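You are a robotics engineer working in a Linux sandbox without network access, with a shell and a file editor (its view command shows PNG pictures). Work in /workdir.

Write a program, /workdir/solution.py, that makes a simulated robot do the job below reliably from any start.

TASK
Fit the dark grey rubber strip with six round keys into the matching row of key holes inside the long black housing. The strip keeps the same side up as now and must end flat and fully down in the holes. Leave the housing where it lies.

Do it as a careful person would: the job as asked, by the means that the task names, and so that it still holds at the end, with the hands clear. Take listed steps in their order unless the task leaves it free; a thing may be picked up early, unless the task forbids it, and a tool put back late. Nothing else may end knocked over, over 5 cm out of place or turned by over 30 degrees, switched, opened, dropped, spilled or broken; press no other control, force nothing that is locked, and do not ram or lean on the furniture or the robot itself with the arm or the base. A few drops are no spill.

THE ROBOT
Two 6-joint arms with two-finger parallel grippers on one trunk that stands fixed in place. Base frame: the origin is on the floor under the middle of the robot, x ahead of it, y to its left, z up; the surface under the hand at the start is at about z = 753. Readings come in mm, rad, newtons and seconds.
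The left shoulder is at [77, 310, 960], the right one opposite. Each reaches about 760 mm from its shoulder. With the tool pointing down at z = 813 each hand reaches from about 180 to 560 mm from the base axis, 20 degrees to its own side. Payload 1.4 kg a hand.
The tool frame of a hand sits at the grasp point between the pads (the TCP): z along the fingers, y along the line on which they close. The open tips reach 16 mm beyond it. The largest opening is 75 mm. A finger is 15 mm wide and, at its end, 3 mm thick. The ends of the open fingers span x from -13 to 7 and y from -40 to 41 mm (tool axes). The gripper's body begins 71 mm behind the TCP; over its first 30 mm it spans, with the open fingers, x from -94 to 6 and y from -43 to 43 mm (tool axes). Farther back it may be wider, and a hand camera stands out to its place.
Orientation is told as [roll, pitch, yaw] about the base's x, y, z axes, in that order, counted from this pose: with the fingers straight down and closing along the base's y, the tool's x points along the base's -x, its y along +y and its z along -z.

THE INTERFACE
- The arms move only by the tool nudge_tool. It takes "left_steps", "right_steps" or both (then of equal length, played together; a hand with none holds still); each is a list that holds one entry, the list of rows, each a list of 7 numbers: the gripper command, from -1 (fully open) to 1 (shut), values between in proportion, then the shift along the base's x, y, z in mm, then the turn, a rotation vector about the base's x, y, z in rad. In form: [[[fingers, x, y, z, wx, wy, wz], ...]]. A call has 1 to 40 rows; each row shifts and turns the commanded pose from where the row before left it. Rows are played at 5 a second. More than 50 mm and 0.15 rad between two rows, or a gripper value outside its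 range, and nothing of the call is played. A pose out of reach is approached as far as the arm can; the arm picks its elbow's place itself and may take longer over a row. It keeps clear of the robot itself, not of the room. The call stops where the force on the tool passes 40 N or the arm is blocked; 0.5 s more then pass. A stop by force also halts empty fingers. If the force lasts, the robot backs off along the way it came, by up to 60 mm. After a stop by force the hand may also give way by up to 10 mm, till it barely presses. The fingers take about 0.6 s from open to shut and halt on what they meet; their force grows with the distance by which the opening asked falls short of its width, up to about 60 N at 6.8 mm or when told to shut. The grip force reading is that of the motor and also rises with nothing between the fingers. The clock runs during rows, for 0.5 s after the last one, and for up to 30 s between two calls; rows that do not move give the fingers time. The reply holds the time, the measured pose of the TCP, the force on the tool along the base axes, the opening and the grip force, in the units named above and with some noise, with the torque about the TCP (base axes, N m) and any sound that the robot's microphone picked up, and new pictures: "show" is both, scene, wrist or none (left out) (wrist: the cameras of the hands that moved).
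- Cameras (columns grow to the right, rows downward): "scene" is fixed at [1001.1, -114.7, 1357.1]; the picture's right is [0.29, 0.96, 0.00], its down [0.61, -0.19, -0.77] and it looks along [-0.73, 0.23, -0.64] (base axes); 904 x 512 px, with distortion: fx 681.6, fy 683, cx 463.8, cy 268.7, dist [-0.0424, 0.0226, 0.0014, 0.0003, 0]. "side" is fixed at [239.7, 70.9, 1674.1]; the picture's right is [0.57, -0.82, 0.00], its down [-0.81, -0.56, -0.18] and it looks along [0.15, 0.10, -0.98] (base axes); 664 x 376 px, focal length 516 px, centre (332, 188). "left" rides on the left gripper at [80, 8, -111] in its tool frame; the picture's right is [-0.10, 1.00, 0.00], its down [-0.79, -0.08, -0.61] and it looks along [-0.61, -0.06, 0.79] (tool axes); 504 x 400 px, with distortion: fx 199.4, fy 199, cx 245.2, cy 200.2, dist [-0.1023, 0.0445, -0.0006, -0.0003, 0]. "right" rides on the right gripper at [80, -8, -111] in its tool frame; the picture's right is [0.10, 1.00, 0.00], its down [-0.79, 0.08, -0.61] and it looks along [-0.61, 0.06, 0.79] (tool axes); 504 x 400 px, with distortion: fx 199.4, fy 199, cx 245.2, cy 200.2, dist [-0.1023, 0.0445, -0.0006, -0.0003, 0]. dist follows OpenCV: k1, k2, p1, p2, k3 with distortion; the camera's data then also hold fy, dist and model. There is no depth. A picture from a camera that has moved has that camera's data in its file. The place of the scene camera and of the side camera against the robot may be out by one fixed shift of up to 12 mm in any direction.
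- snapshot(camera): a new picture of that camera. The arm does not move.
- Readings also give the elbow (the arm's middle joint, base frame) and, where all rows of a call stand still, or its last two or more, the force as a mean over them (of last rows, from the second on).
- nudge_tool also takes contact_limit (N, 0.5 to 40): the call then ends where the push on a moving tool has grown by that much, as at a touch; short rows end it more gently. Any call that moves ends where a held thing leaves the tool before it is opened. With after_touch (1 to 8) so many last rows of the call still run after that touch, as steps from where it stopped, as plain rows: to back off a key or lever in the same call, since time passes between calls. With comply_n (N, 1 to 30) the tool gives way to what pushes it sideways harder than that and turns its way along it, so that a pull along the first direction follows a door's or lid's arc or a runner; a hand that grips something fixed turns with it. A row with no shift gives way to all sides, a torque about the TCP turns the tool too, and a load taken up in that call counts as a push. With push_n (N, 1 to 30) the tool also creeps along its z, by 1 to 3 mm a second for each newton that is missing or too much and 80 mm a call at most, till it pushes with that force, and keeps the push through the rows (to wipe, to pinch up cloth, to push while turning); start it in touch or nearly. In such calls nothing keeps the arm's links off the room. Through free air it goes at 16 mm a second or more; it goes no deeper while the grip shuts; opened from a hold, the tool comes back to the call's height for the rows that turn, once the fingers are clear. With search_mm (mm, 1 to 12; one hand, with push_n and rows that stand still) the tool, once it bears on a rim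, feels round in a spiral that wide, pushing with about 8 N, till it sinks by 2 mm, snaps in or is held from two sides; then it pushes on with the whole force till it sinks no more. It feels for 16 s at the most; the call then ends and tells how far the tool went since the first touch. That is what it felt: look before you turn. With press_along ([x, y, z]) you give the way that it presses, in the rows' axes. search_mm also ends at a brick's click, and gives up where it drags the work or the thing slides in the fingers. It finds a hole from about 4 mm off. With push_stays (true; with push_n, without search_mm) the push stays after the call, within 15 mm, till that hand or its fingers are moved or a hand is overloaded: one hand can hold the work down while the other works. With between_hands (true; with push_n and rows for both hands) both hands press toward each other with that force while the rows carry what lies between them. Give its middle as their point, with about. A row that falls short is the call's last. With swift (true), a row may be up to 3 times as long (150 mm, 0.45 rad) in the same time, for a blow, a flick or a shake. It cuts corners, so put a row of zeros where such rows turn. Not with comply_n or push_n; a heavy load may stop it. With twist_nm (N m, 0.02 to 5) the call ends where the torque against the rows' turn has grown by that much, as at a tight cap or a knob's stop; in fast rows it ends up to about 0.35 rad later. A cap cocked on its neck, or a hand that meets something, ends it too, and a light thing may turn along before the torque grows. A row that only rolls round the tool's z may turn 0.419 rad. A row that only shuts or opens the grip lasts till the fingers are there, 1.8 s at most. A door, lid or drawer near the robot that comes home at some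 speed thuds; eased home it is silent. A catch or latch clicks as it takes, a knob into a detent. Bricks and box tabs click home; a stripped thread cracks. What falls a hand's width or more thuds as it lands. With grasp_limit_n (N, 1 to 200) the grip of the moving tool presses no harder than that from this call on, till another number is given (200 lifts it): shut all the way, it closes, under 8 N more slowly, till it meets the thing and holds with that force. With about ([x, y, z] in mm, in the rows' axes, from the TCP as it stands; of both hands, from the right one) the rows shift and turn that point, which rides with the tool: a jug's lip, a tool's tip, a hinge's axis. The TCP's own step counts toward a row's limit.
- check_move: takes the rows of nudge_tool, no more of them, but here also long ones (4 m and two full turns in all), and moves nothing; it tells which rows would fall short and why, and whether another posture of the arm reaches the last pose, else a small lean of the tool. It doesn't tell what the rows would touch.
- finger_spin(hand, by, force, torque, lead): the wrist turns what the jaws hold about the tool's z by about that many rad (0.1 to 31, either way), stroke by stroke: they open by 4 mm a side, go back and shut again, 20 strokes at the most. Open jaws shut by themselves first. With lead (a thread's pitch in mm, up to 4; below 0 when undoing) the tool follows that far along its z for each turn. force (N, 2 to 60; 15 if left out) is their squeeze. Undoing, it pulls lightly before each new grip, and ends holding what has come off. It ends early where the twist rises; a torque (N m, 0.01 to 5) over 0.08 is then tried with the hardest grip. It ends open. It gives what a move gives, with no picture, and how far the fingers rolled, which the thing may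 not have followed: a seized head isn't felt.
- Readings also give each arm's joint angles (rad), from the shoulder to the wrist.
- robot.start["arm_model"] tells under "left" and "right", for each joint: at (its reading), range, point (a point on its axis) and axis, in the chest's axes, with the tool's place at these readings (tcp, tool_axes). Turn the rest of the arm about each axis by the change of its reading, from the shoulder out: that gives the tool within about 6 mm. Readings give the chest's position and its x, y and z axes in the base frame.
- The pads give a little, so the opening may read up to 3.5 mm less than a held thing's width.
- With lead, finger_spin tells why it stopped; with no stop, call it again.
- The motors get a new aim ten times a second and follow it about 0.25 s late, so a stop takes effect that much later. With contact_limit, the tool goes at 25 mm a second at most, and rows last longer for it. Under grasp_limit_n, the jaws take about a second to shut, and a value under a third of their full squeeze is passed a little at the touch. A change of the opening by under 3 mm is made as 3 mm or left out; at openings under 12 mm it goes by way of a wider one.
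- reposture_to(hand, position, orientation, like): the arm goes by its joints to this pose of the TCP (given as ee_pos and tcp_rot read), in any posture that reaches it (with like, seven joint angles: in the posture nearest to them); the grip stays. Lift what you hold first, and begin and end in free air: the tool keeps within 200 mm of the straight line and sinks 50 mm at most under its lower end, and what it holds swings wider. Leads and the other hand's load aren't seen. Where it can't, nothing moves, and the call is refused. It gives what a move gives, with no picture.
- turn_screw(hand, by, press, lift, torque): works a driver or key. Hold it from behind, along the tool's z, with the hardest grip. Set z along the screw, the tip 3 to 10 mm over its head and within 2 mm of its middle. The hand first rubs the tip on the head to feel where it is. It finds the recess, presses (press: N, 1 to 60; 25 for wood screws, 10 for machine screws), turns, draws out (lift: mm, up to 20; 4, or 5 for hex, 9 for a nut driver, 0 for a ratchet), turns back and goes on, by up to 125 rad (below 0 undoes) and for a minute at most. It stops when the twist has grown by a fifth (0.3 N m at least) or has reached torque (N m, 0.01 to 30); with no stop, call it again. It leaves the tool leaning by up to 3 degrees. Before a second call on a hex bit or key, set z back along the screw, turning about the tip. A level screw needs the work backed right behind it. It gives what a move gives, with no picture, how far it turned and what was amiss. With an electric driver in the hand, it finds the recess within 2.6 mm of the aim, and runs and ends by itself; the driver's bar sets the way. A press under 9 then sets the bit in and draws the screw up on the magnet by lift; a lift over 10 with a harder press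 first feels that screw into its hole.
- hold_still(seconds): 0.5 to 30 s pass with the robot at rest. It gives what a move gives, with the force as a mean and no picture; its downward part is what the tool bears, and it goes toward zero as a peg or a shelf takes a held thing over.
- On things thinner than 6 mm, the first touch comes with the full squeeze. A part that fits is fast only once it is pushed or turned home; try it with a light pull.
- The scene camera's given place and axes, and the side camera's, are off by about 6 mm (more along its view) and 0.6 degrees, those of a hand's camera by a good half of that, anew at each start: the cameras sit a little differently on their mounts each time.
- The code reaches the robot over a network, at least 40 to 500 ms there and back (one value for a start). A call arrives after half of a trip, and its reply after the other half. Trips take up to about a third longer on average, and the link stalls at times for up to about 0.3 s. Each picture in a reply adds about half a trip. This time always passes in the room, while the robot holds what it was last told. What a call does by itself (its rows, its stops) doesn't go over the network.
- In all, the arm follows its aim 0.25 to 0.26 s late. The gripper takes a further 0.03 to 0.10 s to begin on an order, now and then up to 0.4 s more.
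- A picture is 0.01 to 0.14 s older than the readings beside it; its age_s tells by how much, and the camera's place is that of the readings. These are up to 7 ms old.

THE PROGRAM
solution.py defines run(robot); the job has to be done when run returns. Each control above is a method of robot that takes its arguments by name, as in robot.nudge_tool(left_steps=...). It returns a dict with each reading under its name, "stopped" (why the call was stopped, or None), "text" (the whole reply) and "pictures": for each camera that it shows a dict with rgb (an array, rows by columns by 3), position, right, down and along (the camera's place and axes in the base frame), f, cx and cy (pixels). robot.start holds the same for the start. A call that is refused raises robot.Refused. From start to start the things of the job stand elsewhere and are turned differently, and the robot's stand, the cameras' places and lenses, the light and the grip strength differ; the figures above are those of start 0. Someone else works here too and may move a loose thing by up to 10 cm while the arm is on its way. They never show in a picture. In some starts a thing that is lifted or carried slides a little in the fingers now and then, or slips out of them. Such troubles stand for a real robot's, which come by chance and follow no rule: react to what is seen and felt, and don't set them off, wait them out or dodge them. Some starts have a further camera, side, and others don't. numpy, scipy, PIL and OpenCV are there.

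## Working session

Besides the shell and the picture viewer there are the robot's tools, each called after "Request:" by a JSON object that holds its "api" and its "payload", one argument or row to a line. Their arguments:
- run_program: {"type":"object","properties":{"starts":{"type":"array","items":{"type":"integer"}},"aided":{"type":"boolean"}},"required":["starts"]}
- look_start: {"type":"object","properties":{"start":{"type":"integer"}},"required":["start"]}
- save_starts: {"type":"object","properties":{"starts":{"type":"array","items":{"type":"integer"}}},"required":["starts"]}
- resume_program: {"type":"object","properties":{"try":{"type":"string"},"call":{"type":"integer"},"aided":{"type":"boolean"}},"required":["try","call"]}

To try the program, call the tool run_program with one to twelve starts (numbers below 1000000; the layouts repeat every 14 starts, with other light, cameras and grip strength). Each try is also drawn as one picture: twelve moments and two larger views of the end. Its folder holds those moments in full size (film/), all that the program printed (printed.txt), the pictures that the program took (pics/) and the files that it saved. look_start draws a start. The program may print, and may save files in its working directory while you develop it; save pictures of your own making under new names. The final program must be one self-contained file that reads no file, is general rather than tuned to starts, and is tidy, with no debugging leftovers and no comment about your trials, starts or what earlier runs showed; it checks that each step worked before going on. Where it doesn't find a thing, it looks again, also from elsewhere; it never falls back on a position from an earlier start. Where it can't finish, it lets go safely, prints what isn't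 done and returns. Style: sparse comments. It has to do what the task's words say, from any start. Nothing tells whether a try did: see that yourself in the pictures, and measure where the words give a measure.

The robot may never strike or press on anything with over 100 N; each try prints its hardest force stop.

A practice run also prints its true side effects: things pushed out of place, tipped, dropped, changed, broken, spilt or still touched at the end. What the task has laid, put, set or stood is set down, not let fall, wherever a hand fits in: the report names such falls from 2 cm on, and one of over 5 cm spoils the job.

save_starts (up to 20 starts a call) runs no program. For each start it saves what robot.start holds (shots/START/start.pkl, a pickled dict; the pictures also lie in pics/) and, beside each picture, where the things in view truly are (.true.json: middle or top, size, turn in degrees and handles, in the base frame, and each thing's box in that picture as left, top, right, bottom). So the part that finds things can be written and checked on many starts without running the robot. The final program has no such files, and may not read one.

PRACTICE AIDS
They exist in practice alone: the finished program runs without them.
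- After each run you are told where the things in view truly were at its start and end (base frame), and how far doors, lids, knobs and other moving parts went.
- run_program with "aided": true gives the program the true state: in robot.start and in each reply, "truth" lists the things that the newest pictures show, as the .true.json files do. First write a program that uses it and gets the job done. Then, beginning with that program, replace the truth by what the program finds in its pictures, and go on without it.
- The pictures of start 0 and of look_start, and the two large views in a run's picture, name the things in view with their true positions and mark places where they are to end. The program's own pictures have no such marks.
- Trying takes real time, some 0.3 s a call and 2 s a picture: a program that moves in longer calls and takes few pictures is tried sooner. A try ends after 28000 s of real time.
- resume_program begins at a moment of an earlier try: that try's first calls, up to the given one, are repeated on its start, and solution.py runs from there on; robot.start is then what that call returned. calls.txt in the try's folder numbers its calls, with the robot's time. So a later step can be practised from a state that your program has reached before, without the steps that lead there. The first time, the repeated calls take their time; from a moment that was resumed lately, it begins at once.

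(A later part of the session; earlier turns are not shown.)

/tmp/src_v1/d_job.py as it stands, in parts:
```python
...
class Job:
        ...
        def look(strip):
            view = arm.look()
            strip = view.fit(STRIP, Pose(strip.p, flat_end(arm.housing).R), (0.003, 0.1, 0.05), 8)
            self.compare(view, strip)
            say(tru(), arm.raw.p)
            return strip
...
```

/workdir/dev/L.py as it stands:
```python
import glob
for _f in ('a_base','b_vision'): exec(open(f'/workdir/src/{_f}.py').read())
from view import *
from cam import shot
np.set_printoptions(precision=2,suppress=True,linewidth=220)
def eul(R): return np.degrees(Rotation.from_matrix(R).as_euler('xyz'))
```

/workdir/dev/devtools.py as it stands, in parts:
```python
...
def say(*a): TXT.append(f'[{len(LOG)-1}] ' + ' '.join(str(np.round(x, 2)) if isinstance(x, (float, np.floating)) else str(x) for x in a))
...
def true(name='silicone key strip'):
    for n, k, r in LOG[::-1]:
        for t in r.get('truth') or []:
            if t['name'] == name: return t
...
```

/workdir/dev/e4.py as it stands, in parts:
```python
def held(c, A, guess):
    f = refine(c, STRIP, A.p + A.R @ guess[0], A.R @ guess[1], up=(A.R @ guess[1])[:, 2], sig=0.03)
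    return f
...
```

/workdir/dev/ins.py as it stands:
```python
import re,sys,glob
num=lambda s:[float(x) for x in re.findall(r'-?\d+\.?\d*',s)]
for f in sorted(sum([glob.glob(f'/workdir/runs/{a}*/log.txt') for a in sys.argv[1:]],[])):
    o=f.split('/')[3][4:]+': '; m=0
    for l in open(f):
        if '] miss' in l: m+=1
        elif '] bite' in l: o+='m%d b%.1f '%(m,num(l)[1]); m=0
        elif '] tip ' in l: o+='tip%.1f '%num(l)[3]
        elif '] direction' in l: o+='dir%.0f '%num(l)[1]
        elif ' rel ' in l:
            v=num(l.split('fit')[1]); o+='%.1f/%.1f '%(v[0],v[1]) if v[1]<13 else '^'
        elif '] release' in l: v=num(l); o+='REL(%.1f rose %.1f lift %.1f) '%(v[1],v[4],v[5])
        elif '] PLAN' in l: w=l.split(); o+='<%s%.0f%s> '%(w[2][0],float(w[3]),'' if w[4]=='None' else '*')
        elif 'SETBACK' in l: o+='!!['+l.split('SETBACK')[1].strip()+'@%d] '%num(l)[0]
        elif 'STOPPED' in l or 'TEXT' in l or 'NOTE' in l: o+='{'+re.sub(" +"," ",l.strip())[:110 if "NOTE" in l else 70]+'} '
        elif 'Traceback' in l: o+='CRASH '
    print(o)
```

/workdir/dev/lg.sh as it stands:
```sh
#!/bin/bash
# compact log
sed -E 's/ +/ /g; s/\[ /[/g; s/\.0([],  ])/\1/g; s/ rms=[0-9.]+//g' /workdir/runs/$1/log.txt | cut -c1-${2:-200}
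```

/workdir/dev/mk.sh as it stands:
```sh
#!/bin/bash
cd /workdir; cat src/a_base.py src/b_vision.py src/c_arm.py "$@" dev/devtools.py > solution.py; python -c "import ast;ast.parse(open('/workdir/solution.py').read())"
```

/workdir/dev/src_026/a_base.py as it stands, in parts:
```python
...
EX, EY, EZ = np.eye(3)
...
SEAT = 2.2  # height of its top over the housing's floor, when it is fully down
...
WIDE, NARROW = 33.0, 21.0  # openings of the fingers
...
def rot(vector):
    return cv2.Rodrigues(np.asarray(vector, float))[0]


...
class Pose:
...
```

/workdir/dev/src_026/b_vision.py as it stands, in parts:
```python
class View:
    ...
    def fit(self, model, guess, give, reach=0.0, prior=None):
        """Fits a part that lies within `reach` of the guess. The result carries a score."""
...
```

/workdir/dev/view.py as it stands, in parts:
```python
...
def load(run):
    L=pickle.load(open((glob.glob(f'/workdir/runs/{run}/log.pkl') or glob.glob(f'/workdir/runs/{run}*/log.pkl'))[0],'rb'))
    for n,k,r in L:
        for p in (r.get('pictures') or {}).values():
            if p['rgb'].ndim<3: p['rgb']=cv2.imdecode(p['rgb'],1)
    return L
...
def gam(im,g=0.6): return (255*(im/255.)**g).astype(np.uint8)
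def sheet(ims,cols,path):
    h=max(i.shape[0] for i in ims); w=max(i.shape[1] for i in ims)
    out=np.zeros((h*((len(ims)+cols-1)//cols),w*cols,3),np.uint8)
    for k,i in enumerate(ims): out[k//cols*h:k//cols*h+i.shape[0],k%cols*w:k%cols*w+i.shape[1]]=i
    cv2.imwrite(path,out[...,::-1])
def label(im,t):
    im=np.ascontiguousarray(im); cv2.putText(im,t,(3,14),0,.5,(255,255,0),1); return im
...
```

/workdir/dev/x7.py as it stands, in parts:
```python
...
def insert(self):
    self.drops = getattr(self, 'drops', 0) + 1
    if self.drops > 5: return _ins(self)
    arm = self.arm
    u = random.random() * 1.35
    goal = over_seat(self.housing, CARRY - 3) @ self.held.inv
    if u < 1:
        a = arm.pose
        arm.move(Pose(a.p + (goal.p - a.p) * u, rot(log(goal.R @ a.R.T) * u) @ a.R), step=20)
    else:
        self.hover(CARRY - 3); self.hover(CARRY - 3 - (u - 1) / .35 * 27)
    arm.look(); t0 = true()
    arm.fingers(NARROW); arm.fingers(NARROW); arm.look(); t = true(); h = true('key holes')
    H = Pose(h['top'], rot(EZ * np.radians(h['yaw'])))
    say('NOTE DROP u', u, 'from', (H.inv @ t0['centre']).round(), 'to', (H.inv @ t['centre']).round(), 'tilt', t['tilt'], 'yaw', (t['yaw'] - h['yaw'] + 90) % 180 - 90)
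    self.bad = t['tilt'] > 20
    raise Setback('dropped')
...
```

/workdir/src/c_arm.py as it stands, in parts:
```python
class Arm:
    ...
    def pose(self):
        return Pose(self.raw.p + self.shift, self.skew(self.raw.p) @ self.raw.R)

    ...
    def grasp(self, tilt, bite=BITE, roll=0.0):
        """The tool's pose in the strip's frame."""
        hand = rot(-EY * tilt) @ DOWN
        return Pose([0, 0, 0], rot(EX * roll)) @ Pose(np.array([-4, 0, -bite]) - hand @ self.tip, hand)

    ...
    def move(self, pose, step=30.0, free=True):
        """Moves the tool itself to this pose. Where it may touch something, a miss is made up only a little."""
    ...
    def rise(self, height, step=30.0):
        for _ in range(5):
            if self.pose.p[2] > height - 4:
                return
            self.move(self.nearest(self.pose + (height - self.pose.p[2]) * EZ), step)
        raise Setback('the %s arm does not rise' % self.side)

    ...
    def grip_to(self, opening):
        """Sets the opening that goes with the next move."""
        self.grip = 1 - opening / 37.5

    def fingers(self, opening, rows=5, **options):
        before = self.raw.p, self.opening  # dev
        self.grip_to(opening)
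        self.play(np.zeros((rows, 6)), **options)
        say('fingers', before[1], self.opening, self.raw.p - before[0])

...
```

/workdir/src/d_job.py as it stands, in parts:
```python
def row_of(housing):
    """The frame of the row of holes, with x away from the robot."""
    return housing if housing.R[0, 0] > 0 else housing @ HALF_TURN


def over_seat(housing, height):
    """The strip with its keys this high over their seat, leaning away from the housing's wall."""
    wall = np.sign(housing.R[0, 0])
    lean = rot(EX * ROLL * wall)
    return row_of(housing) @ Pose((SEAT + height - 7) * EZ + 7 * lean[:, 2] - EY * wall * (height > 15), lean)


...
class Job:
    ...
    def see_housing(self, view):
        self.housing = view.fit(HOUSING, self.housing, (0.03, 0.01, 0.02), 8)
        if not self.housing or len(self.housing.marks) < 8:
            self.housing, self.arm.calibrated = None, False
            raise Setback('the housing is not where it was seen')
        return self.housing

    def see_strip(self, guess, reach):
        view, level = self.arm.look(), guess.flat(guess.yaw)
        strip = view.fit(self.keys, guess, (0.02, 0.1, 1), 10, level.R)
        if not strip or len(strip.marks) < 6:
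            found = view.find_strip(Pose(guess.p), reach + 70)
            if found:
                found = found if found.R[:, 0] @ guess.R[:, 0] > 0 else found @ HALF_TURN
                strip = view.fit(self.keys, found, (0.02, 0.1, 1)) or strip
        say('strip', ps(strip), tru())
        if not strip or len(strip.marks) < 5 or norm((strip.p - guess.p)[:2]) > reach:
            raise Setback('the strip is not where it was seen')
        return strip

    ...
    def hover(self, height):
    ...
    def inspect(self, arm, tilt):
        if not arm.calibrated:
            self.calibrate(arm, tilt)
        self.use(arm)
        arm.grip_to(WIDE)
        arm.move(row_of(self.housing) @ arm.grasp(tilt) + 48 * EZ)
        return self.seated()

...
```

```bash
cd /workdir; grep -h 'NOTE DROP' runs/029*/log.txt | sed -E 's/ +/ /g; s/NOTE DROP //; s/\. / /g; s/\.\]/]/g' | sort -k3 -n | cut -d' ' -f2-; python dev/ins.py 029 | sed -E 's/\{\[[0-9]+\] NOTE DROP[^}]*tilt ([0-9]+)[^}]*\} !!\[dropped@([0-9]+)\]/DROP(\1)@\2/g; s/the strip is not where it was seen/nw/g; s/dir-?[0-9]+ //g; s/\{\[[0-9]+\] NOTE take out/{out/g' | cut -c1-700
```

```text
u 0.04 from [ 63 -143 44] to [ 63 -143 2] tilt 0 yaw -47.0
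u 0.1 from [-58 68 47] to [-58 69 2] tilt 0 yaw 16.0
u 0.12 from [ 27 -82 43] to [ 27 -84 4] tilt 58 yaw 16.0
u 0.13 from [ 32 -111 44] to [ 32 -111 2] tilt 0 yaw 25.0
u 0.19 from [ 27 -92 42] to [ 27 -92 2] tilt 0 yaw 20.0
u 0.19 from [-65 74 42] to [-65 74 2] tilt 0 yaw 18.0
u 0.25 from [75 90 44] to [80 97 4] tilt 58 yaw -37.0
u 0.29 from [-0 36 42] to [-0 36 2] tilt 0 yaw 0.0
u 0.49 from [-0 16 42] to [ 1 35 2] tilt 180 yaw 0.0
u 0.56 from [ 4 24 44] to [ 3 25 2] tilt 0 yaw 1.0
u 0.57 from [-39 -53 41] to [-40 -46 15] tilt 63 yaw 0.0
u 0.72 from [ 9 -34 43] to [ 9 -34 18] tilt 17 yaw 9.0
u 0.91 from [ 4 5 44] to [ 4 3 11] tilt 0 yaw 0.0
u 1.07 from [-1 -5 36] to [-1 -5 11] tilt 0 yaw 0.0
u 1.18 from [ 1 -0 29] to [ 1 -0 11] tilt 0 yaw 0.0
u 1.21 from [-3 -2 26] to [-1 -2 9] tilt 29 yaw 0.0
u 1.25 from [-2 -2 23] to [-2 -2 11] tilt 0 yaw 0.0
u 1.33 from [-2 1 15] to [-2 1 11] tilt 0 yaw 0.0
start43: <r8> <r8> tip14.8 m0 b9.6 m20 b2.4 m3 b3.0 DROP(17)@87 {out 3.61 -38.31} !![the strip does not lie right in the hand@104] {out 0.59 -33.34} m4 b6.5 m2 b4.6 <r11> tip15.0 m0 b9.2 m4 b2.6 DROP(0)@179 <r8> tip15.1 m0 b8.9 m7 b2.8 DROP(0)@227 <r8> tip15.6 m0 b10.4 m6 b5.1 m6 b2.5 m1 b2.6 DROP(58)@292 !![the strip was not found@318] !![the strip was not found@342] 
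start44: <r8> <r8> !![nw@13] <l17> <l17> tip17.1 m0 b9.1 m5 b3.3 ^^DROP(0)@65 2.7/6.1 {out 3.54 -1.91} m3 b4.5 <l17> tip17.1 m0 b9.4 m3 b2.5 m2 b3.9 DROP(58)@143 !![the strip was not found@169] !![the strip was not found@195] 
start45: <l11> <l11> !![nw@15] <l11> tip20.6 m0 b8.9 m2 b2.9 DROP(63)@49 !![the strip was not found@77] !![a pose is out of reach@78] 
start49: <r11> <r14> tip19.3 m0 b10.5 m5 b4.2 m1 b3.7 DROP(0)@53 {out 10.5 2.85} m3 b4.0 !![the strip does not lie right in the hand@74] {out 9.37 -6.37} !![the strip does not lie right in the hand@91] {out 7.24 -10.63} m4 b5.7 m1 b5.7 m1 b6.0 m1 b5.4 <r17> tip18.9 m0 b10.2 m3 b4.2 m8 b3.7 ^^DROP(29)@194 1.2/3.6 {out 3.93 -1.05} !![nw@209] 1.2/3.9 {out 3.67 -1.2} !![nw@223] 
start50: <l17> <r8*> <r8*> tip19.2 m0 b8.6 <r8> tip17.1 m0 b9.8 m10 b3.4 DROP(0)@106 <r8> tip16.6 m0 b8.9 m4 b3.0 DROP(180)@151 <r8> !![nw@163] <r8> !![nw@171] 
start51: <r8> <r8> !![nw@13] <r8*> <r8*> tip15.3 m0 b9.3 <r8> tip21.2 m0 b9.2 m3 b3.5 ^^DROP(0)@100 5.8/6.5 {out 2.92 -6.24} m2 b4.5 {[130] STOPPED stopped in row 1 (right hand): the force on the tool pas} <r8> tip21.6 m0 b8.9 m3 b3.2 DROP(0)@167 <r8> tip25.9 m0 b10.2 !![the strip does not lie right in the hand@200] {[202] STOPPED stopped in row 3 (right hand): the held thing left the t} !![the right arm was stopped@202] !![the housing is not where it was seen@204] !![the housing is not where it was seen@208] !![the housing is not where it was seen@211] !![the housing is not where it was seen@214] !![the housing is not where it was seen@217] !![the housing is not where it was seen@220] !![th
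start53: <l8> <l8> tip20.2 m0 b9.0 m2 b4.8 m1 b3.3 DROP(0)@45 <l8> tip20.1 m0 b8.9 m5 b4.1 m2 b4.6 m1 b4.2 m1 b4.1 m1 b4.2 m2 b2.3 m2 b3.9 DROP(0)@121 <l8> tip20.2 m0 b9.1 m3 b0.9 m3 b2.7 ^2.9/11.0 DROP(0)@174 2.5/6.3 {out 1.95 1.1} !![the fingers did not get the strip by its plate@286] 4.2/6.3 {out 1.93 3.91} m52 b5.6 m2 b4.3 <l8> tip23.0 m0 b12.6 !![the strip does not lie right in the hand@349] !![the housing is not where it was seen@353] 4.3/6.4 {out 2.08 2.77} m5 b4.4 !![the strip does not lie right in the hand@388] 3.2/4.4 {out 5.27 -7.08} !![nw@404] 3.0/3.7 {out 4.84 -6.99} !![nw@420] {out 1.57 -3.01} !![nw@431] 2.8/3.9 {out 4.47 -6.93} !![nw@446] 2.9/3.8 {out 3.0 -2.43} !![nw@455] 
start55: <l8> <l8> tip15.0 m0 b9.2 m3 b4.7 m5 b3.3 DROP(0)@62 <l8> tip15.1 m0 b9.7 m2 b1.9 m8 b3.4 ^^DROP(0)@125 1.6/7.2 {out -3.23 -0.42} !![nw@170] 0.9/3.6 {out -2.98 -1.42} !![nw@228] 1.1/3.7 {out -2.67 0.1} !![nw@244] 1.1/3.9 {out -2.54 -0.01} !![nw@260] 1.3/4.0 {out -2.69 -0.11} !![nw@276] 1.3/4.0 {out -2.64 -0.14} !![nw@292] 1.1/3.7 {out -2.51 0.24} !![nw@308] 1.2/3.8 {out -2.23 0.32} !![nw@324] 1.5/4.6 {out -1.92 0.24} !![nw@340] 1.3/4.0 {out -2.14 0.12} !![nw@356] 
```

```bash
cd /workdir/dev; cat > q5.py <<'E'
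from L import *
import sys
def tr(r,n):
    for t in r.get('truth') or []:
        if t['name']==n: return t
ims=[]
for run,i in (('029_start55',127),('029_start55',170),('029_start55',244),('029_start49',209),('029_start53',190),('029_start53',446)):
    L=load(run)
    while not any(c in (L[i][2].get('pictures') or {}) for c in('left','right')): i+=1
    r=L[i][2]; c,p=list(r['pictures'].items())[0]
    s,h=tr(r,'silicone key strip'),tr(r,'key holes')
    print(run,i,s and (s['centre'],s['yaw'],s['tilt'],s['foot_top_z']),h and (h['top'],h['yaw']))
    ims.append(label(cv2.resize(gam(p['rgb'],.55)[20:260,160:330],None,fx=2,fy=2,interpolation=cv2.INTER_CUBIC),f'{run[-2:]} {i}'))
sheet(ims,3,'/tmp/a.png')
E
python q5.py; ./lg.sh 029_start55 150 | awk -F'[][]' '$2>=232 && $2<=245' | sed -E 's/ H \[.*//' | cut -c1-130
```

```text
029_start55 129 ([404.0, -16.0, 766.0], -177.0, 0, [761.0, 770.0]) ([405.0, -16.0, 755.0], -177.0)
029_start55 170 ([405.0, -23.0, 764.0], -178.0, 31, [756.0, 772.0]) ([405.0, -19.0, 755.0], -177.0)
029_start55 244 ([402.0, -20.0, 761.0], -177.0, 41, [752.0, 769.0]) ([403.0, -19.0, 753.0], -177.0)
029_start49 209 ([416.0, -84.0, 764.0], -180.0, 29, [756.0, 771.0]) ([417.0, -82.0, 755.0], 0.0)
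029_start53 191 ([418.0, 13.0, 766.0], 0.0, 0, [761.0, 770.0]) ([420.0, 12.0, 755.0], 0.0)
029_start53 446 ([360.0, 77.0, 765.0], 17.0, 39, [757.0, 773.0]) ([360.0, 81.0, 755.0], 17.0)
[232] mv [-0.8 -0.7 -1.21] bend 1.01 [-1.76 5. -11.18 0.36 2.33 1.35] [0. 0. 0. 0. 0. 0.]
[233] located strip [393.2 -25.61 770.12] [-0. 0.81 3.28] n=6/6 [301.14 -20.11 961.6 ] T [402, -18, 763] -177 26 [756, 771]
[233] NOTE take out -2.67 0.1
[234] mv [0.39 -2.64 3.02] bend 1.13 [-3.05 5.87 -8.68 0.27 2.21 1.06] [0. 0. 0. 0. 0. 0.]
[235] strip [394.68 -23.85 769.57] [0. 0.64 3.64] n=6/6 T [402, -18, 763] -177 26 [756, 771]
[236] mv [0.54 0.66 1.64] bend 1.28 [-2.58 8.09 -10.35 1.29 2.21 1.06] [0. 0. 0. 0. 0. 0.]
[237] strip [394.33 -24.03 769.04] [-0. 0.72 3.48] n=6/6 T [402, -18, 763] -177 26 [756, 771]
[238] mv [-1.53 0.45 -1.13] bend 1.32 [-3.29 7.65 -11.05 0.53 2.21 1.06] [0. 0. 0. 0. 0. 0.]
[239] strip [393. -25.31 768.8 ] [0. 0.26 3.64] n=6/6 T [402, -18, 763] -177 26 [756, 771]
[239] direction -6.24 -3.9 T [402, -18, 763] -177 26 [756, 771]
[240] strip [393.87 -25.53 767.22] [-0. -0.65 3.84] n=6/6 T [402, -18, 763] -177 26 [756, 771]
[240] miss [-0.99 2.25 19.28]
[241] mv [0.36 -0.48 0.5 ] bend 1.32 [-3.29 7.65 -11.05 0.53 2.21 1.06] [0.26 -1.58 3.6 -3.2 0. -0.06]
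[242] strip [393.19 -26.83 766.91] [-0. -0.47 3.82] n=5/5 T [402, -18, 763] -177 30 [755, 771]
[242] miss [0.72 0.57 7.7 ]
[243] mv [1.14 -1.48 3. ] bend 1.34 [-3.29 7.65 -11.05 0.53 2.21 1.06] [0.35 0.69 2.9 -1.54 0.97 -0.06]
[244] strip None T [402, -20, 761] -177 41 [752, 769]
[244] SETBACK the strip is not where it was seen
[245] mv [1.3 0.3 -0.51] bend 1.19 [-3.29 7.04 -10.65 1.22 2.21 1.06] [0. 0. 0. 0. 0. 0.]
```

View /tmp/a.png

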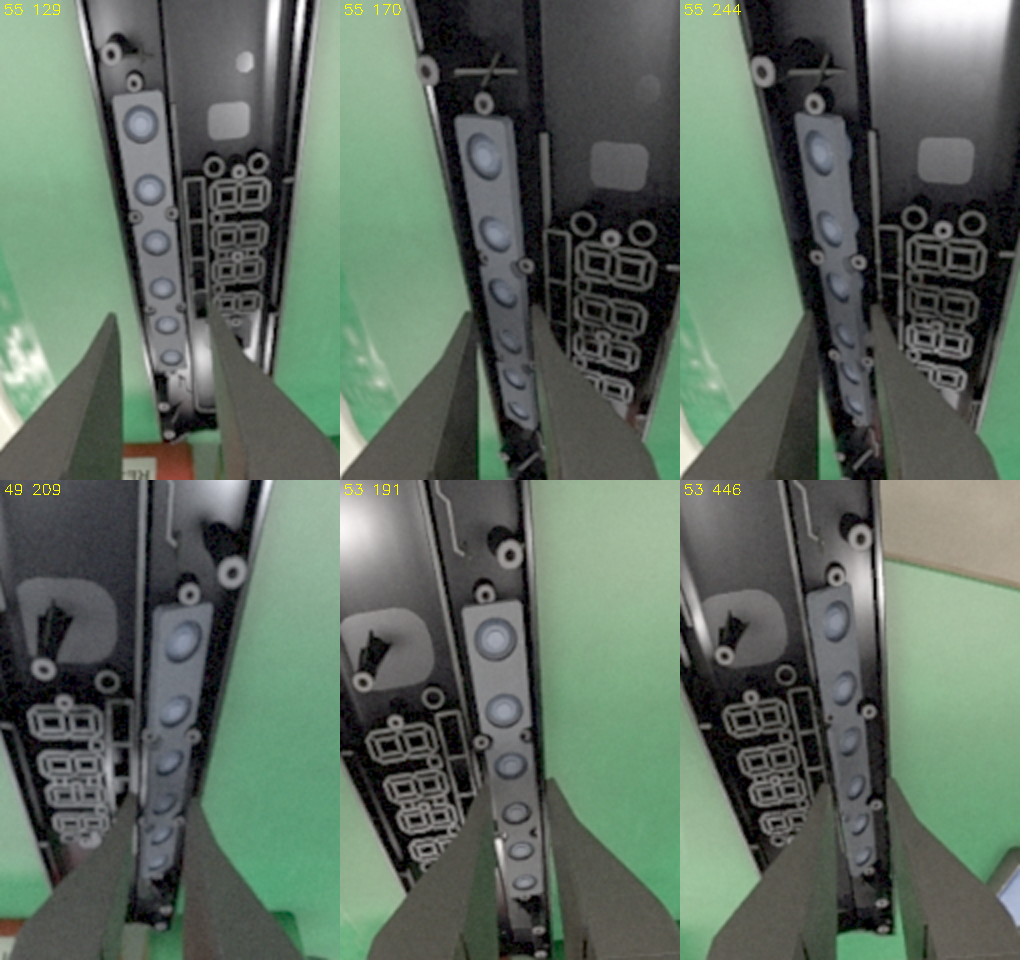

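```bash
cd /workdir/dev; cat > x8.py <<'E'

import random
def rel_truth():
    t, h = true(), true('key holes')
    H = Pose(h['top'], rot(EZ * np.radians(h['yaw'])))
    return f"{(H.inv @ t['centre']).round()} tilt {t['tilt']} H {h['top']}".replace('. ', ' ').replace('.]', ']')
def insert(self):
    arm = self.arm
    self.hover(39); self.hover(19)
    off = np.array([random.choice([-1, 1]) * random.uniform(1, 4), random.uniform(-2, 3), 0])
    arm.move(over_seat(self.housing, random.uniform(16, 28)) @ Pose(off) @ self.held.inv, step=8)
    arm.fingers(NARROW); self.held = None; arm.rise(arm.pose.p[2] + 20); arm.look()
    say('NOTE DROP', rel_truth())
    tilt = self.inserter[1]
    for n in range(4):
        if self.inspect(*self.inserter): say('NOTE OK'); raise KeyboardInterrupt
        view = arm.look(); row = row_of(self.see_housing(view))
        strip = view.fit(self.keys, row + 7 * EZ, (0.003, 0.1, 0.05), 8)
        if not strip: say('NOTE not seen'); raise KeyboardInterrupt
        rel = row.inv @ strip.p
        say('NOTE rel', rel)
        arm.grip_to(0)
        hand = arm.grasp(tilt, 0)
        arm.move(row @ Pose(rel + [4, 0, 12]) @ hand, step=15)
        arm.move(row @ Pose(rel + [4, 0, 2]) @ hand, step=5, free=False)
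        for k in (1, 0.3, -0.3, -1):
            arm.move(row @ Pose([4 + k * rel[0], k * rel[1], SEAT]) @ hand, step=2, free=False)
            arm.look()
            say('NOTE', k, 'tip', (row.inv @ (arm.pose @ arm.tip)).round(1), rel_truth())
        arm.rise(arm.pose.p[2] + 25, step=10)
    raise KeyboardInterrupt
Job.insert = insert
_r0 = run
def run(robot):
    try: _r0(robot)
    except KeyboardInterrupt: print('experiment ended')
E
cd ..; dev/mk.sh src/d_job.py dev/x8.py
```

```text
(no output)
```

Request:
{"api": "run_program", "payload": {
  "starts": [29,30,31,27,39,37],
  "aided": true
}}

```text
start 29: the program ran to its end; ended at 229 s after 146 calls; force stops 0; side effects: none; picture: runs/030_start29/film.png
truly, at the start (base frame, mm): silicone key strip middle [423.0, 28.0, 757.0], turned 18.0 degrees; key holes top [435.0, -105.0, 755.0], turned 167.0 degrees; lot card middle [366.0, -250.0, 761.0], turned -90.0 degrees; panel housing middle [440.0, -84.0, 768.0], turned 167.0 degrees; inspection stamp middle [400.0, 185.0, 792.0], turned 0.0 degrees; key strip tray middle [490.0, -250.0, 771.0], turned -92.0 degrees; circuit board middle [414.0, -407.0, 793.0], turned -135.0 degrees; ink pad middle [535.0, 192.0, 761.0], turned -90.0 degrees; circuit board middle [461.0, -396.0, 765.0], turned -149.0 degrees; circuit board middle [429.0, -399.0, 766.0], turned -105.0 degrees; circuit board middle [473.0, -404.0, 784.0], turned -115.0 degrees; circuit board middle [416.0, -426.0, 783.0], turned -93.0 degrees; circuit board middle [496.0, -401.0, 772.0], turned 94.0 degrees; circuit board middle [443.0, -449.0, 774.0], turned -126.0 degrees; circuit board middle [549.0, -396.0, 771.0], turned -84.0 degrees; circuit board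 middle [478.0, -469.0, 774.0], turned -139.0 degrees
truly, at the end (base frame, mm): silicone key strip middle [437.0, -102.0, 764.0], turned -13.0 degrees; key holes top [436.0, -103.0, 755.0], turned 167.0 degrees; panel housing middle [440.0, -83.0, 768.0], turned 167.0 degrees; key strip tray middle [490.0, -250.0, 771.0], turned -92.0 degrees; lot card middle [366.0, -250.0, 761.0], turned -90.0 degrees; red reject bin middle [700.0, -105.0, 783.0], turned -89.0 degrees; circuit board middle [699.0, -106.0, 762.0], turned 3.0 degrees; green tested bin middle [700.0, 20.0, 783.0], turned -91.0 degrees; circuit board middle [461.0, -396.0, 765.0], turned -149.0 degrees; circuit board middle [496.0, -401.0, 772.0], turned 94.0 degrees; inspection stamp middle [400.0, 185.0, 792.0], turned 0.0 degrees; circuit board middle [701.0, 20.0, 762.0], turned -3.0 degrees; circuit board middle [429.0, -399.0, 766.0], turned -105.0 degrees; circuit board middle [473.0, -404.0, 784.0], turned -115.0 degrees; circuit board middle [414.0, -407.0, 793.0], turned -135.0 degrees; ink pad middle [535.0, 192.0, 761.0], turned -90.0 degrees
truly, parts that move: tester lid turns from 0 (shut) to 100 (open) degrees: -0 at the start, -0 to -0 on the way, -0 at the end
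experiment ended

start 30: the program ran to its end; ended at 126 s after 100 calls; force stops 0; side effects: none; picture: runs/030_start30/film.png
truly, at the start (base frame, mm): silicone key strip middle [392.0, 53.0, 757.0], turned -49.0 degrees; key holes top [392.0, -78.0, 755.0], turned 4.0 degrees; panel housing middle [394.0, -99.0, 768.0], turned 4.0 degrees; lot card middle [316.0, -250.0, 761.0], turned -90.0 degrees; key strip tray middle [440.0, -250.0, 771.0], turned -92.0 degrees; circuit board middle [364.0, -407.0, 793.0], turned -135.0 degrees; circuit board middle [411.0, -396.0, 765.0], turned -149.0 degrees; circuit board middle [379.0, -399.0, 766.0], turned -105.0 degrees; inspection stamp middle [350.0, 185.0, 792.0], turned 0.0 degrees; circuit board middle [423.0, -404.0, 784.0], turned -115.0 degrees; circuit board middle [446.0, -401.0, 772.0], turned 94.0 degrees; circuit board middle [366.0, -426.0, 783.0], turned -93.0 degrees; red reject bin middle [650.0, -105.0, 783.0], turned -89.0 degrees; circuit board middle [499.0, -396.0, 771.0], turned -84.0 degrees; circuit board middle [649.0, -106.0, 762.0], turned 3.0 degrees; ink pad middle [485.0, 192.0, 761.0], turned -90.0 degrees
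truly, at the end (base frame, mm): silicone key strip middle [391.0, -80.0, 766.0], turned 5.0 degrees; key holes top [393.0, -78.0, 755.0], turned 4.0 degrees; panel housing middle [395.0, -100.0, 768.0], turned 4.0 degrees; key strip tray middle [440.0, -250.0, 771.0], turned -92.0 degrees; lot card middle [316.0, -250.0, 761.0], turned -90.0 degrees; red reject bin middle [650.0, -105.0, 783.0], turned -89.0 degrees; circuit board middle [649.0, -106.0, 762.0], turned 3.0 degrees; inspection stamp middle [350.0, 185.0, 792.0], turned 0.0 degrees; green tested bin middle [650.0, 20.0, 783.0], turned -91.0 degrees; circuit board middle [651.0, 20.0, 762.0], turned -3.0 degrees; ink pad middle [485.0, 192.0, 761.0], turned -90.0 degrees; circuit board middle [446.0, -401.0, 772.0], turned 94.0 degrees; circuit board middle [411.0, -396.0, 765.0], turned -149.0 degrees; circuit board middle [379.0, -399.0, 766.0], turned -105.0 degrees; circuit board middle [423.0, -404.0, 784.0], turned -115.0 degrees; circuit board middle [364.0, -407.0, 793.0], turned -135.0 degrees
experiment ended

start 31: the program ran to its end; ended at 62 s after 48 calls; force stops 0; side effects: none; picture: runs/030_start31/film.png
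truly, at the start (base frame, mm): silicone key strip middle [449.0, 76.0, 757.0], turned -167.0 degrees; key holes top [441.0, -61.0, 755.0], turned -171.0 degrees; lot card middle [366.0, -250.0, 761.0], turned -90.0 degrees; panel housing middle [437.0, -40.0, 768.0], turned -171.0 degrees; key strip tray middle [490.0, -250.0, 771.0], turned -92.0 degrees; circuit board middle [414.0, -407.0, 793.0], turned -135.0 degrees; circuit board middle [429.0, -399.0, 766.0], turned -105.0 degrees; circuit board middle [416.0, -426.0, 783.0], turned -93.0 degrees; circuit board middle [461.0, -396.0, 765.0], turned -149.0 degrees; inspection stamp middle [400.0, 185.0, 792.0], turned 0.0 degrees; circuit board middle [473.0, -404.0, 784.0], turned -115.0 degrees; circuit board middle [496.0, -401.0, 772.0], turned 94.0 degrees; circuit board middle [443.0, -449.0, 774.0], turned -126.0 degrees; ink pad middle [535.0, 192.0, 761.0], turned -90.0 degrees; circuit board middle [549.0, -396.0, 771.0], turned -84.0 degrees; circuit board middle [478.0, -469.0, 774.0], turned -139.0 degrees
truly, at the end (base frame, mm): silicone key strip middle [440.0, -60.0, 760.0], turned -171.0 degrees; key holes top [441.0, -61.0, 755.0], turned -171.0 degrees; panel housing middle [437.0, -40.0, 768.0], turned -171.0 degrees; key strip tray middle [490.0, -250.0, 771.0], turned -92.0 degrees; lot card middle [366.0, -250.0, 761.0], turned -90.0 degrees; circuit board middle [414.0, -407.0, 793.0], turned -135.0 degrees; circuit board middle [416.0, -426.0, 783.0], turned -93.0 degrees; inspection stamp middle [400.0, 185.0, 792.0], turned 0.0 degrees; red reject bin middle [700.0, -105.0, 783.0], turned -89.0 degrees; ink pad middle [535.0, 192.0, 761.0], turned -90.0 degrees; circuit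 board middle [699.0, -106.0, 762.0], turned 3.0 degrees; green tested bin middle [700.0, 20.0, 783.0], turned -91.0 degrees; circuit board middle [429.0, -399.0, 766.0], turned -105.0 degrees; circuit board middle [443.0, -449.0, 774.0], turned -126.0 degrees; circuit board middle [701.0, 20.0, 762.0], turned -3.0 degrees; circuit board middle [461.0, -396.0, 765.0], turned -149.0 degrees
experiment ended

start 27: the program ran to its end; ended at 138 s after 109 calls; force stops 0; side effects: none; picture: runs/030_start27/film.png
truly, at the start (base frame, mm): silicone key strip middle [329.0, 129.0, 757.0], turned 134.0 degrees; key holes top [405.0, -16.0, 755.0], turned -177.0 degrees; inspection stamp middle [350.0, 235.0, 792.0], turned 0.0 degrees; lot card middle [316.0, -200.0, 761.0], turned -90.0 degrees; panel housing middle [404.0, 5.0, 768.0], turned -177.0 degrees; key strip tray middle [440.0, -200.0, 771.0], turned -92.0 degrees; ink pad middle [485.0, 242.0, 761.0], turned -90.0 degrees; circuit board middle [364.0, -357.0, 793.0], turned -135.0 degrees; circuit board middle [411.0, -346.0, 765.0], turned -149.0 degrees; circuit board middle [379.0, -349.0, 766.0], turned -105.0 degrees; circuit board middle [423.0, -354.0, 784.0], turned -115.0 degrees; circuit board middle [446.0, -351.0, 772.0], turned 94.0 degrees; circuit board middle [366.0, -376.0, 783.0], turned -93.0 degrees; tester mains plug middle [645.0, 288.0, 819.0], turned 0.0 degrees; circuit board middle [499.0, -346.0, 771.0], turned -84.0 degrees; red reject bin middle [650.0, -55.0, 783.0], turned -89.0 degrees
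truly, at the end (base frame, mm): silicone key strip middle [407.0, -15.0, 766.0], turned -177.0 degrees; key holes top [405.0, -16.0, 755.0], turned -177.0 degrees; panel housing middle [404.0, 6.0, 768.0], turned -177.0 degrees; key strip tray middle [440.0, -200.0, 771.0], turned -92.0 degrees; lot card middle [316.0, -200.0, 761.0], turned -90.0 degrees; circuit board middle [364.0, -357.0, 793.0], turned -135.0 degrees; circuit board middle [366.0, -376.0, 783.0], turned -93.0 degrees; red reject bin middle [650.0, -55.0, 783.0], turned -89.0 degrees; circuit board middle [393.0, -399.0, 774.0], turned -126.0 degrees; circuit board middle [649.0, -56.0, 762.0], turned 3.0 degrees; circuit board middle [379.0, -349.0, 766.0], turned -105.0 degrees; green tested bin middle [650.0, 70.0, 783.0], turned -91.0 degrees; circuit board middle [402.0, -423.0, 776.0], turned -39.0 degrees; circuit board middle [423.0, -354.0, 784.0], turned -115.0 degrees; circuit board middle [428.0, -419.0, 774.0], turned -139.0 degrees; circuit board middle [411.0, -346.0, 765.0], turned -149.0 degrees
experiment ended

start 39: the program ran to its end; ended at 122 s after 99 calls; force stops 0; side effects: none; picture: runs/030_start39/film.png
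truly, at the start (base frame, mm): silicone key strip middle [343.0, 102.0, 757.0], turned 25.0 degrees; key holes top [420.0, 12.0, 755.0], turned 0.0 degrees; lot card middle [316.0, -200.0, 761.0], turned -90.0 degrees; panel housing middle [420.0, -9.0, 768.0], turned 0.0 degrees; key strip tray middle [440.0, -200.0, 771.0], turned -92.0 degrees; inspection stamp middle [350.0, 235.0, 792.0], turned 0.0 degrees; circuit board middle [364.0, -357.0, 793.0], turned -135.0 degrees; circuit board middle [411.0, -346.0, 765.0], turned -149.0 degrees; circuit board middle [380.0, -349.0, 766.0], turned -105.0 degrees; ink pad middle [485.0, 242.0, 761.0], turned -90.0 degrees; circuit board middle [423.0, -354.0, 784.0], turned -115.0 degrees; circuit board middle [366.0, -376.0, 783.0], turned -93.0 degrees; circuit board middle [446.0, -351.0, 772.0], turned 94.0 degrees; circuit board middle [393.0, -399.0, 774.0], turned -126.0 degrees; circuit board middle [499.0, -346.0, 771.0], turned -84.0 degrees; circuit board middle [428.0, -419.0, 774.0], turned -139.0 degrees
truly, at the end (base frame, mm): silicone key strip middle [421.0, 11.0, 764.0], turned 0.0 degrees; key holes top [420.0, 12.0, 755.0], turned 0.0 degrees; panel housing middle [420.0, -10.0, 768.0], turned 0.0 degrees; circuit board middle [364.0, -357.0, 793.0], turned -135.0 degrees; key strip tray middle [440.0, -200.0, 771.0], turned -92.0 degrees; circuit board middle [366.0, -376.0, 783.0], turned -93.0 degrees; green tested bin middle [650.0, 70.0, 783.0], turned -91.0 degrees; red reject bin middle [650.0, -55.0, 783.0], turned -89.0 degrees; inspection stamp middle [350.0, 235.0, 792.0], turned 0.0 degrees; ink pad middle [485.0, 242.0, 761.0], turned -90.0 degrees; circuit board middle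 [649.0, -55.0, 762.0], turned 3.0 degrees; circuit board middle [651.0, 70.0, 762.0], turned -3.0 degrees; circuit board middle [393.0, -399.0, 774.0], turned -126.0 degrees; lot card middle [316.0, -200.0, 761.0], turned -90.0 degrees; circuit board middle [380.0, -349.0, 766.0], turned -105.0 degrees; circuit board middle [402.0, -423.0, 776.0], turned -39.0 degrees
experiment ended

start 37: the program ran to its end; ended at 243 s after 163 calls; force stops 0; side effects: none; picture: runs/030_start37/film.png
truly, at the start (base frame, mm): silicone key strip middle [417.0, 6.0, 757.0], turned -23.0 degrees; key holes top [413.0, -82.0, 755.0], turned -8.0 degrees; inspection stamp middle [350.0, 185.0, 792.0], turned 0.0 degrees; lot card middle [316.0, -250.0, 761.0], turned -90.0 degrees; key strip tray middle [440.0, -250.0, 771.0], turned -92.0 degrees; panel housing middle [410.0, -103.0, 768.0], turned -8.0 degrees; ink pad middle [485.0, 192.0, 761.0], turned -90.0 degrees; circuit board middle [364.0, -407.0, 793.0], turned -135.0 degrees; circuit board middle [411.0, -396.0, 765.0], turned -149.0 degrees; circuit board middle [423.0, -404.0, 784.0], turned -115.0 degrees; circuit board middle [446.0, -401.0, 772.0], turned 94.0 degrees; circuit board middle [379.0, -399.0, 766.0], turned -105.0 degrees; circuit board middle [366.0, -426.0, 783.0], turned -93.0 degrees; circuit board middle [499.0, -396.0, 771.0], turned -84.0 degrees; circuit board middle [393.0, -449.0, 774.0], turned -126.0 degrees; circuit board middle [428.0, -469.0, 774.0], turned -139.0 degrees
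truly, at the end (base frame, mm): silicone key strip middle [413.0, -81.0, 764.0], turned -8.0 degrees; key holes top [413.0, -82.0, 755.0], turned -8.0 degrees; panel housing middle [410.0, -103.0, 768.0], turned -8.0 degrees; key strip tray middle [440.0, -250.0, 771.0], turned -92.0 degrees; lot card middle [316.0, -250.0, 761.0], turned -90.0 degrees; red reject bin middle [650.0, -105.0, 783.0], turned -89.0 degrees; circuit board middle [649.0, -106.0, 762.0], turned 3.0 degrees; green tested bin middle [650.0, 20.0, 783.0], turned -91.0 degrees; circuit board middle [651.0, 20.0, 762.0], turned -3.0 degrees; inspection stamp middle [350.0, 185.0, 792.0], turned 0.0 degrees; ink pad middle [485.0, 192.0, 761.0], turned -90.0 degrees; circuit board middle [446.0, -401.0, 772.0], turned 94.0 degrees; circuit board middle [411.0, -396.0, 765.0], turned -149.0 degrees; tester mains cord middle [725.0, 27.0, 766.0]; circuit board middle [423.0, -404.0, 784.0], turned -115.0 degrees; circuit board middle [379.0, -399.0, 766.0], turned -105.0 degrees
truly, parts that move: tester lid turns from 0 (shut) to 100 (open) degrees: -0 at the start, -0 to -0 on the way, -0 at the end
experiment ended
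```

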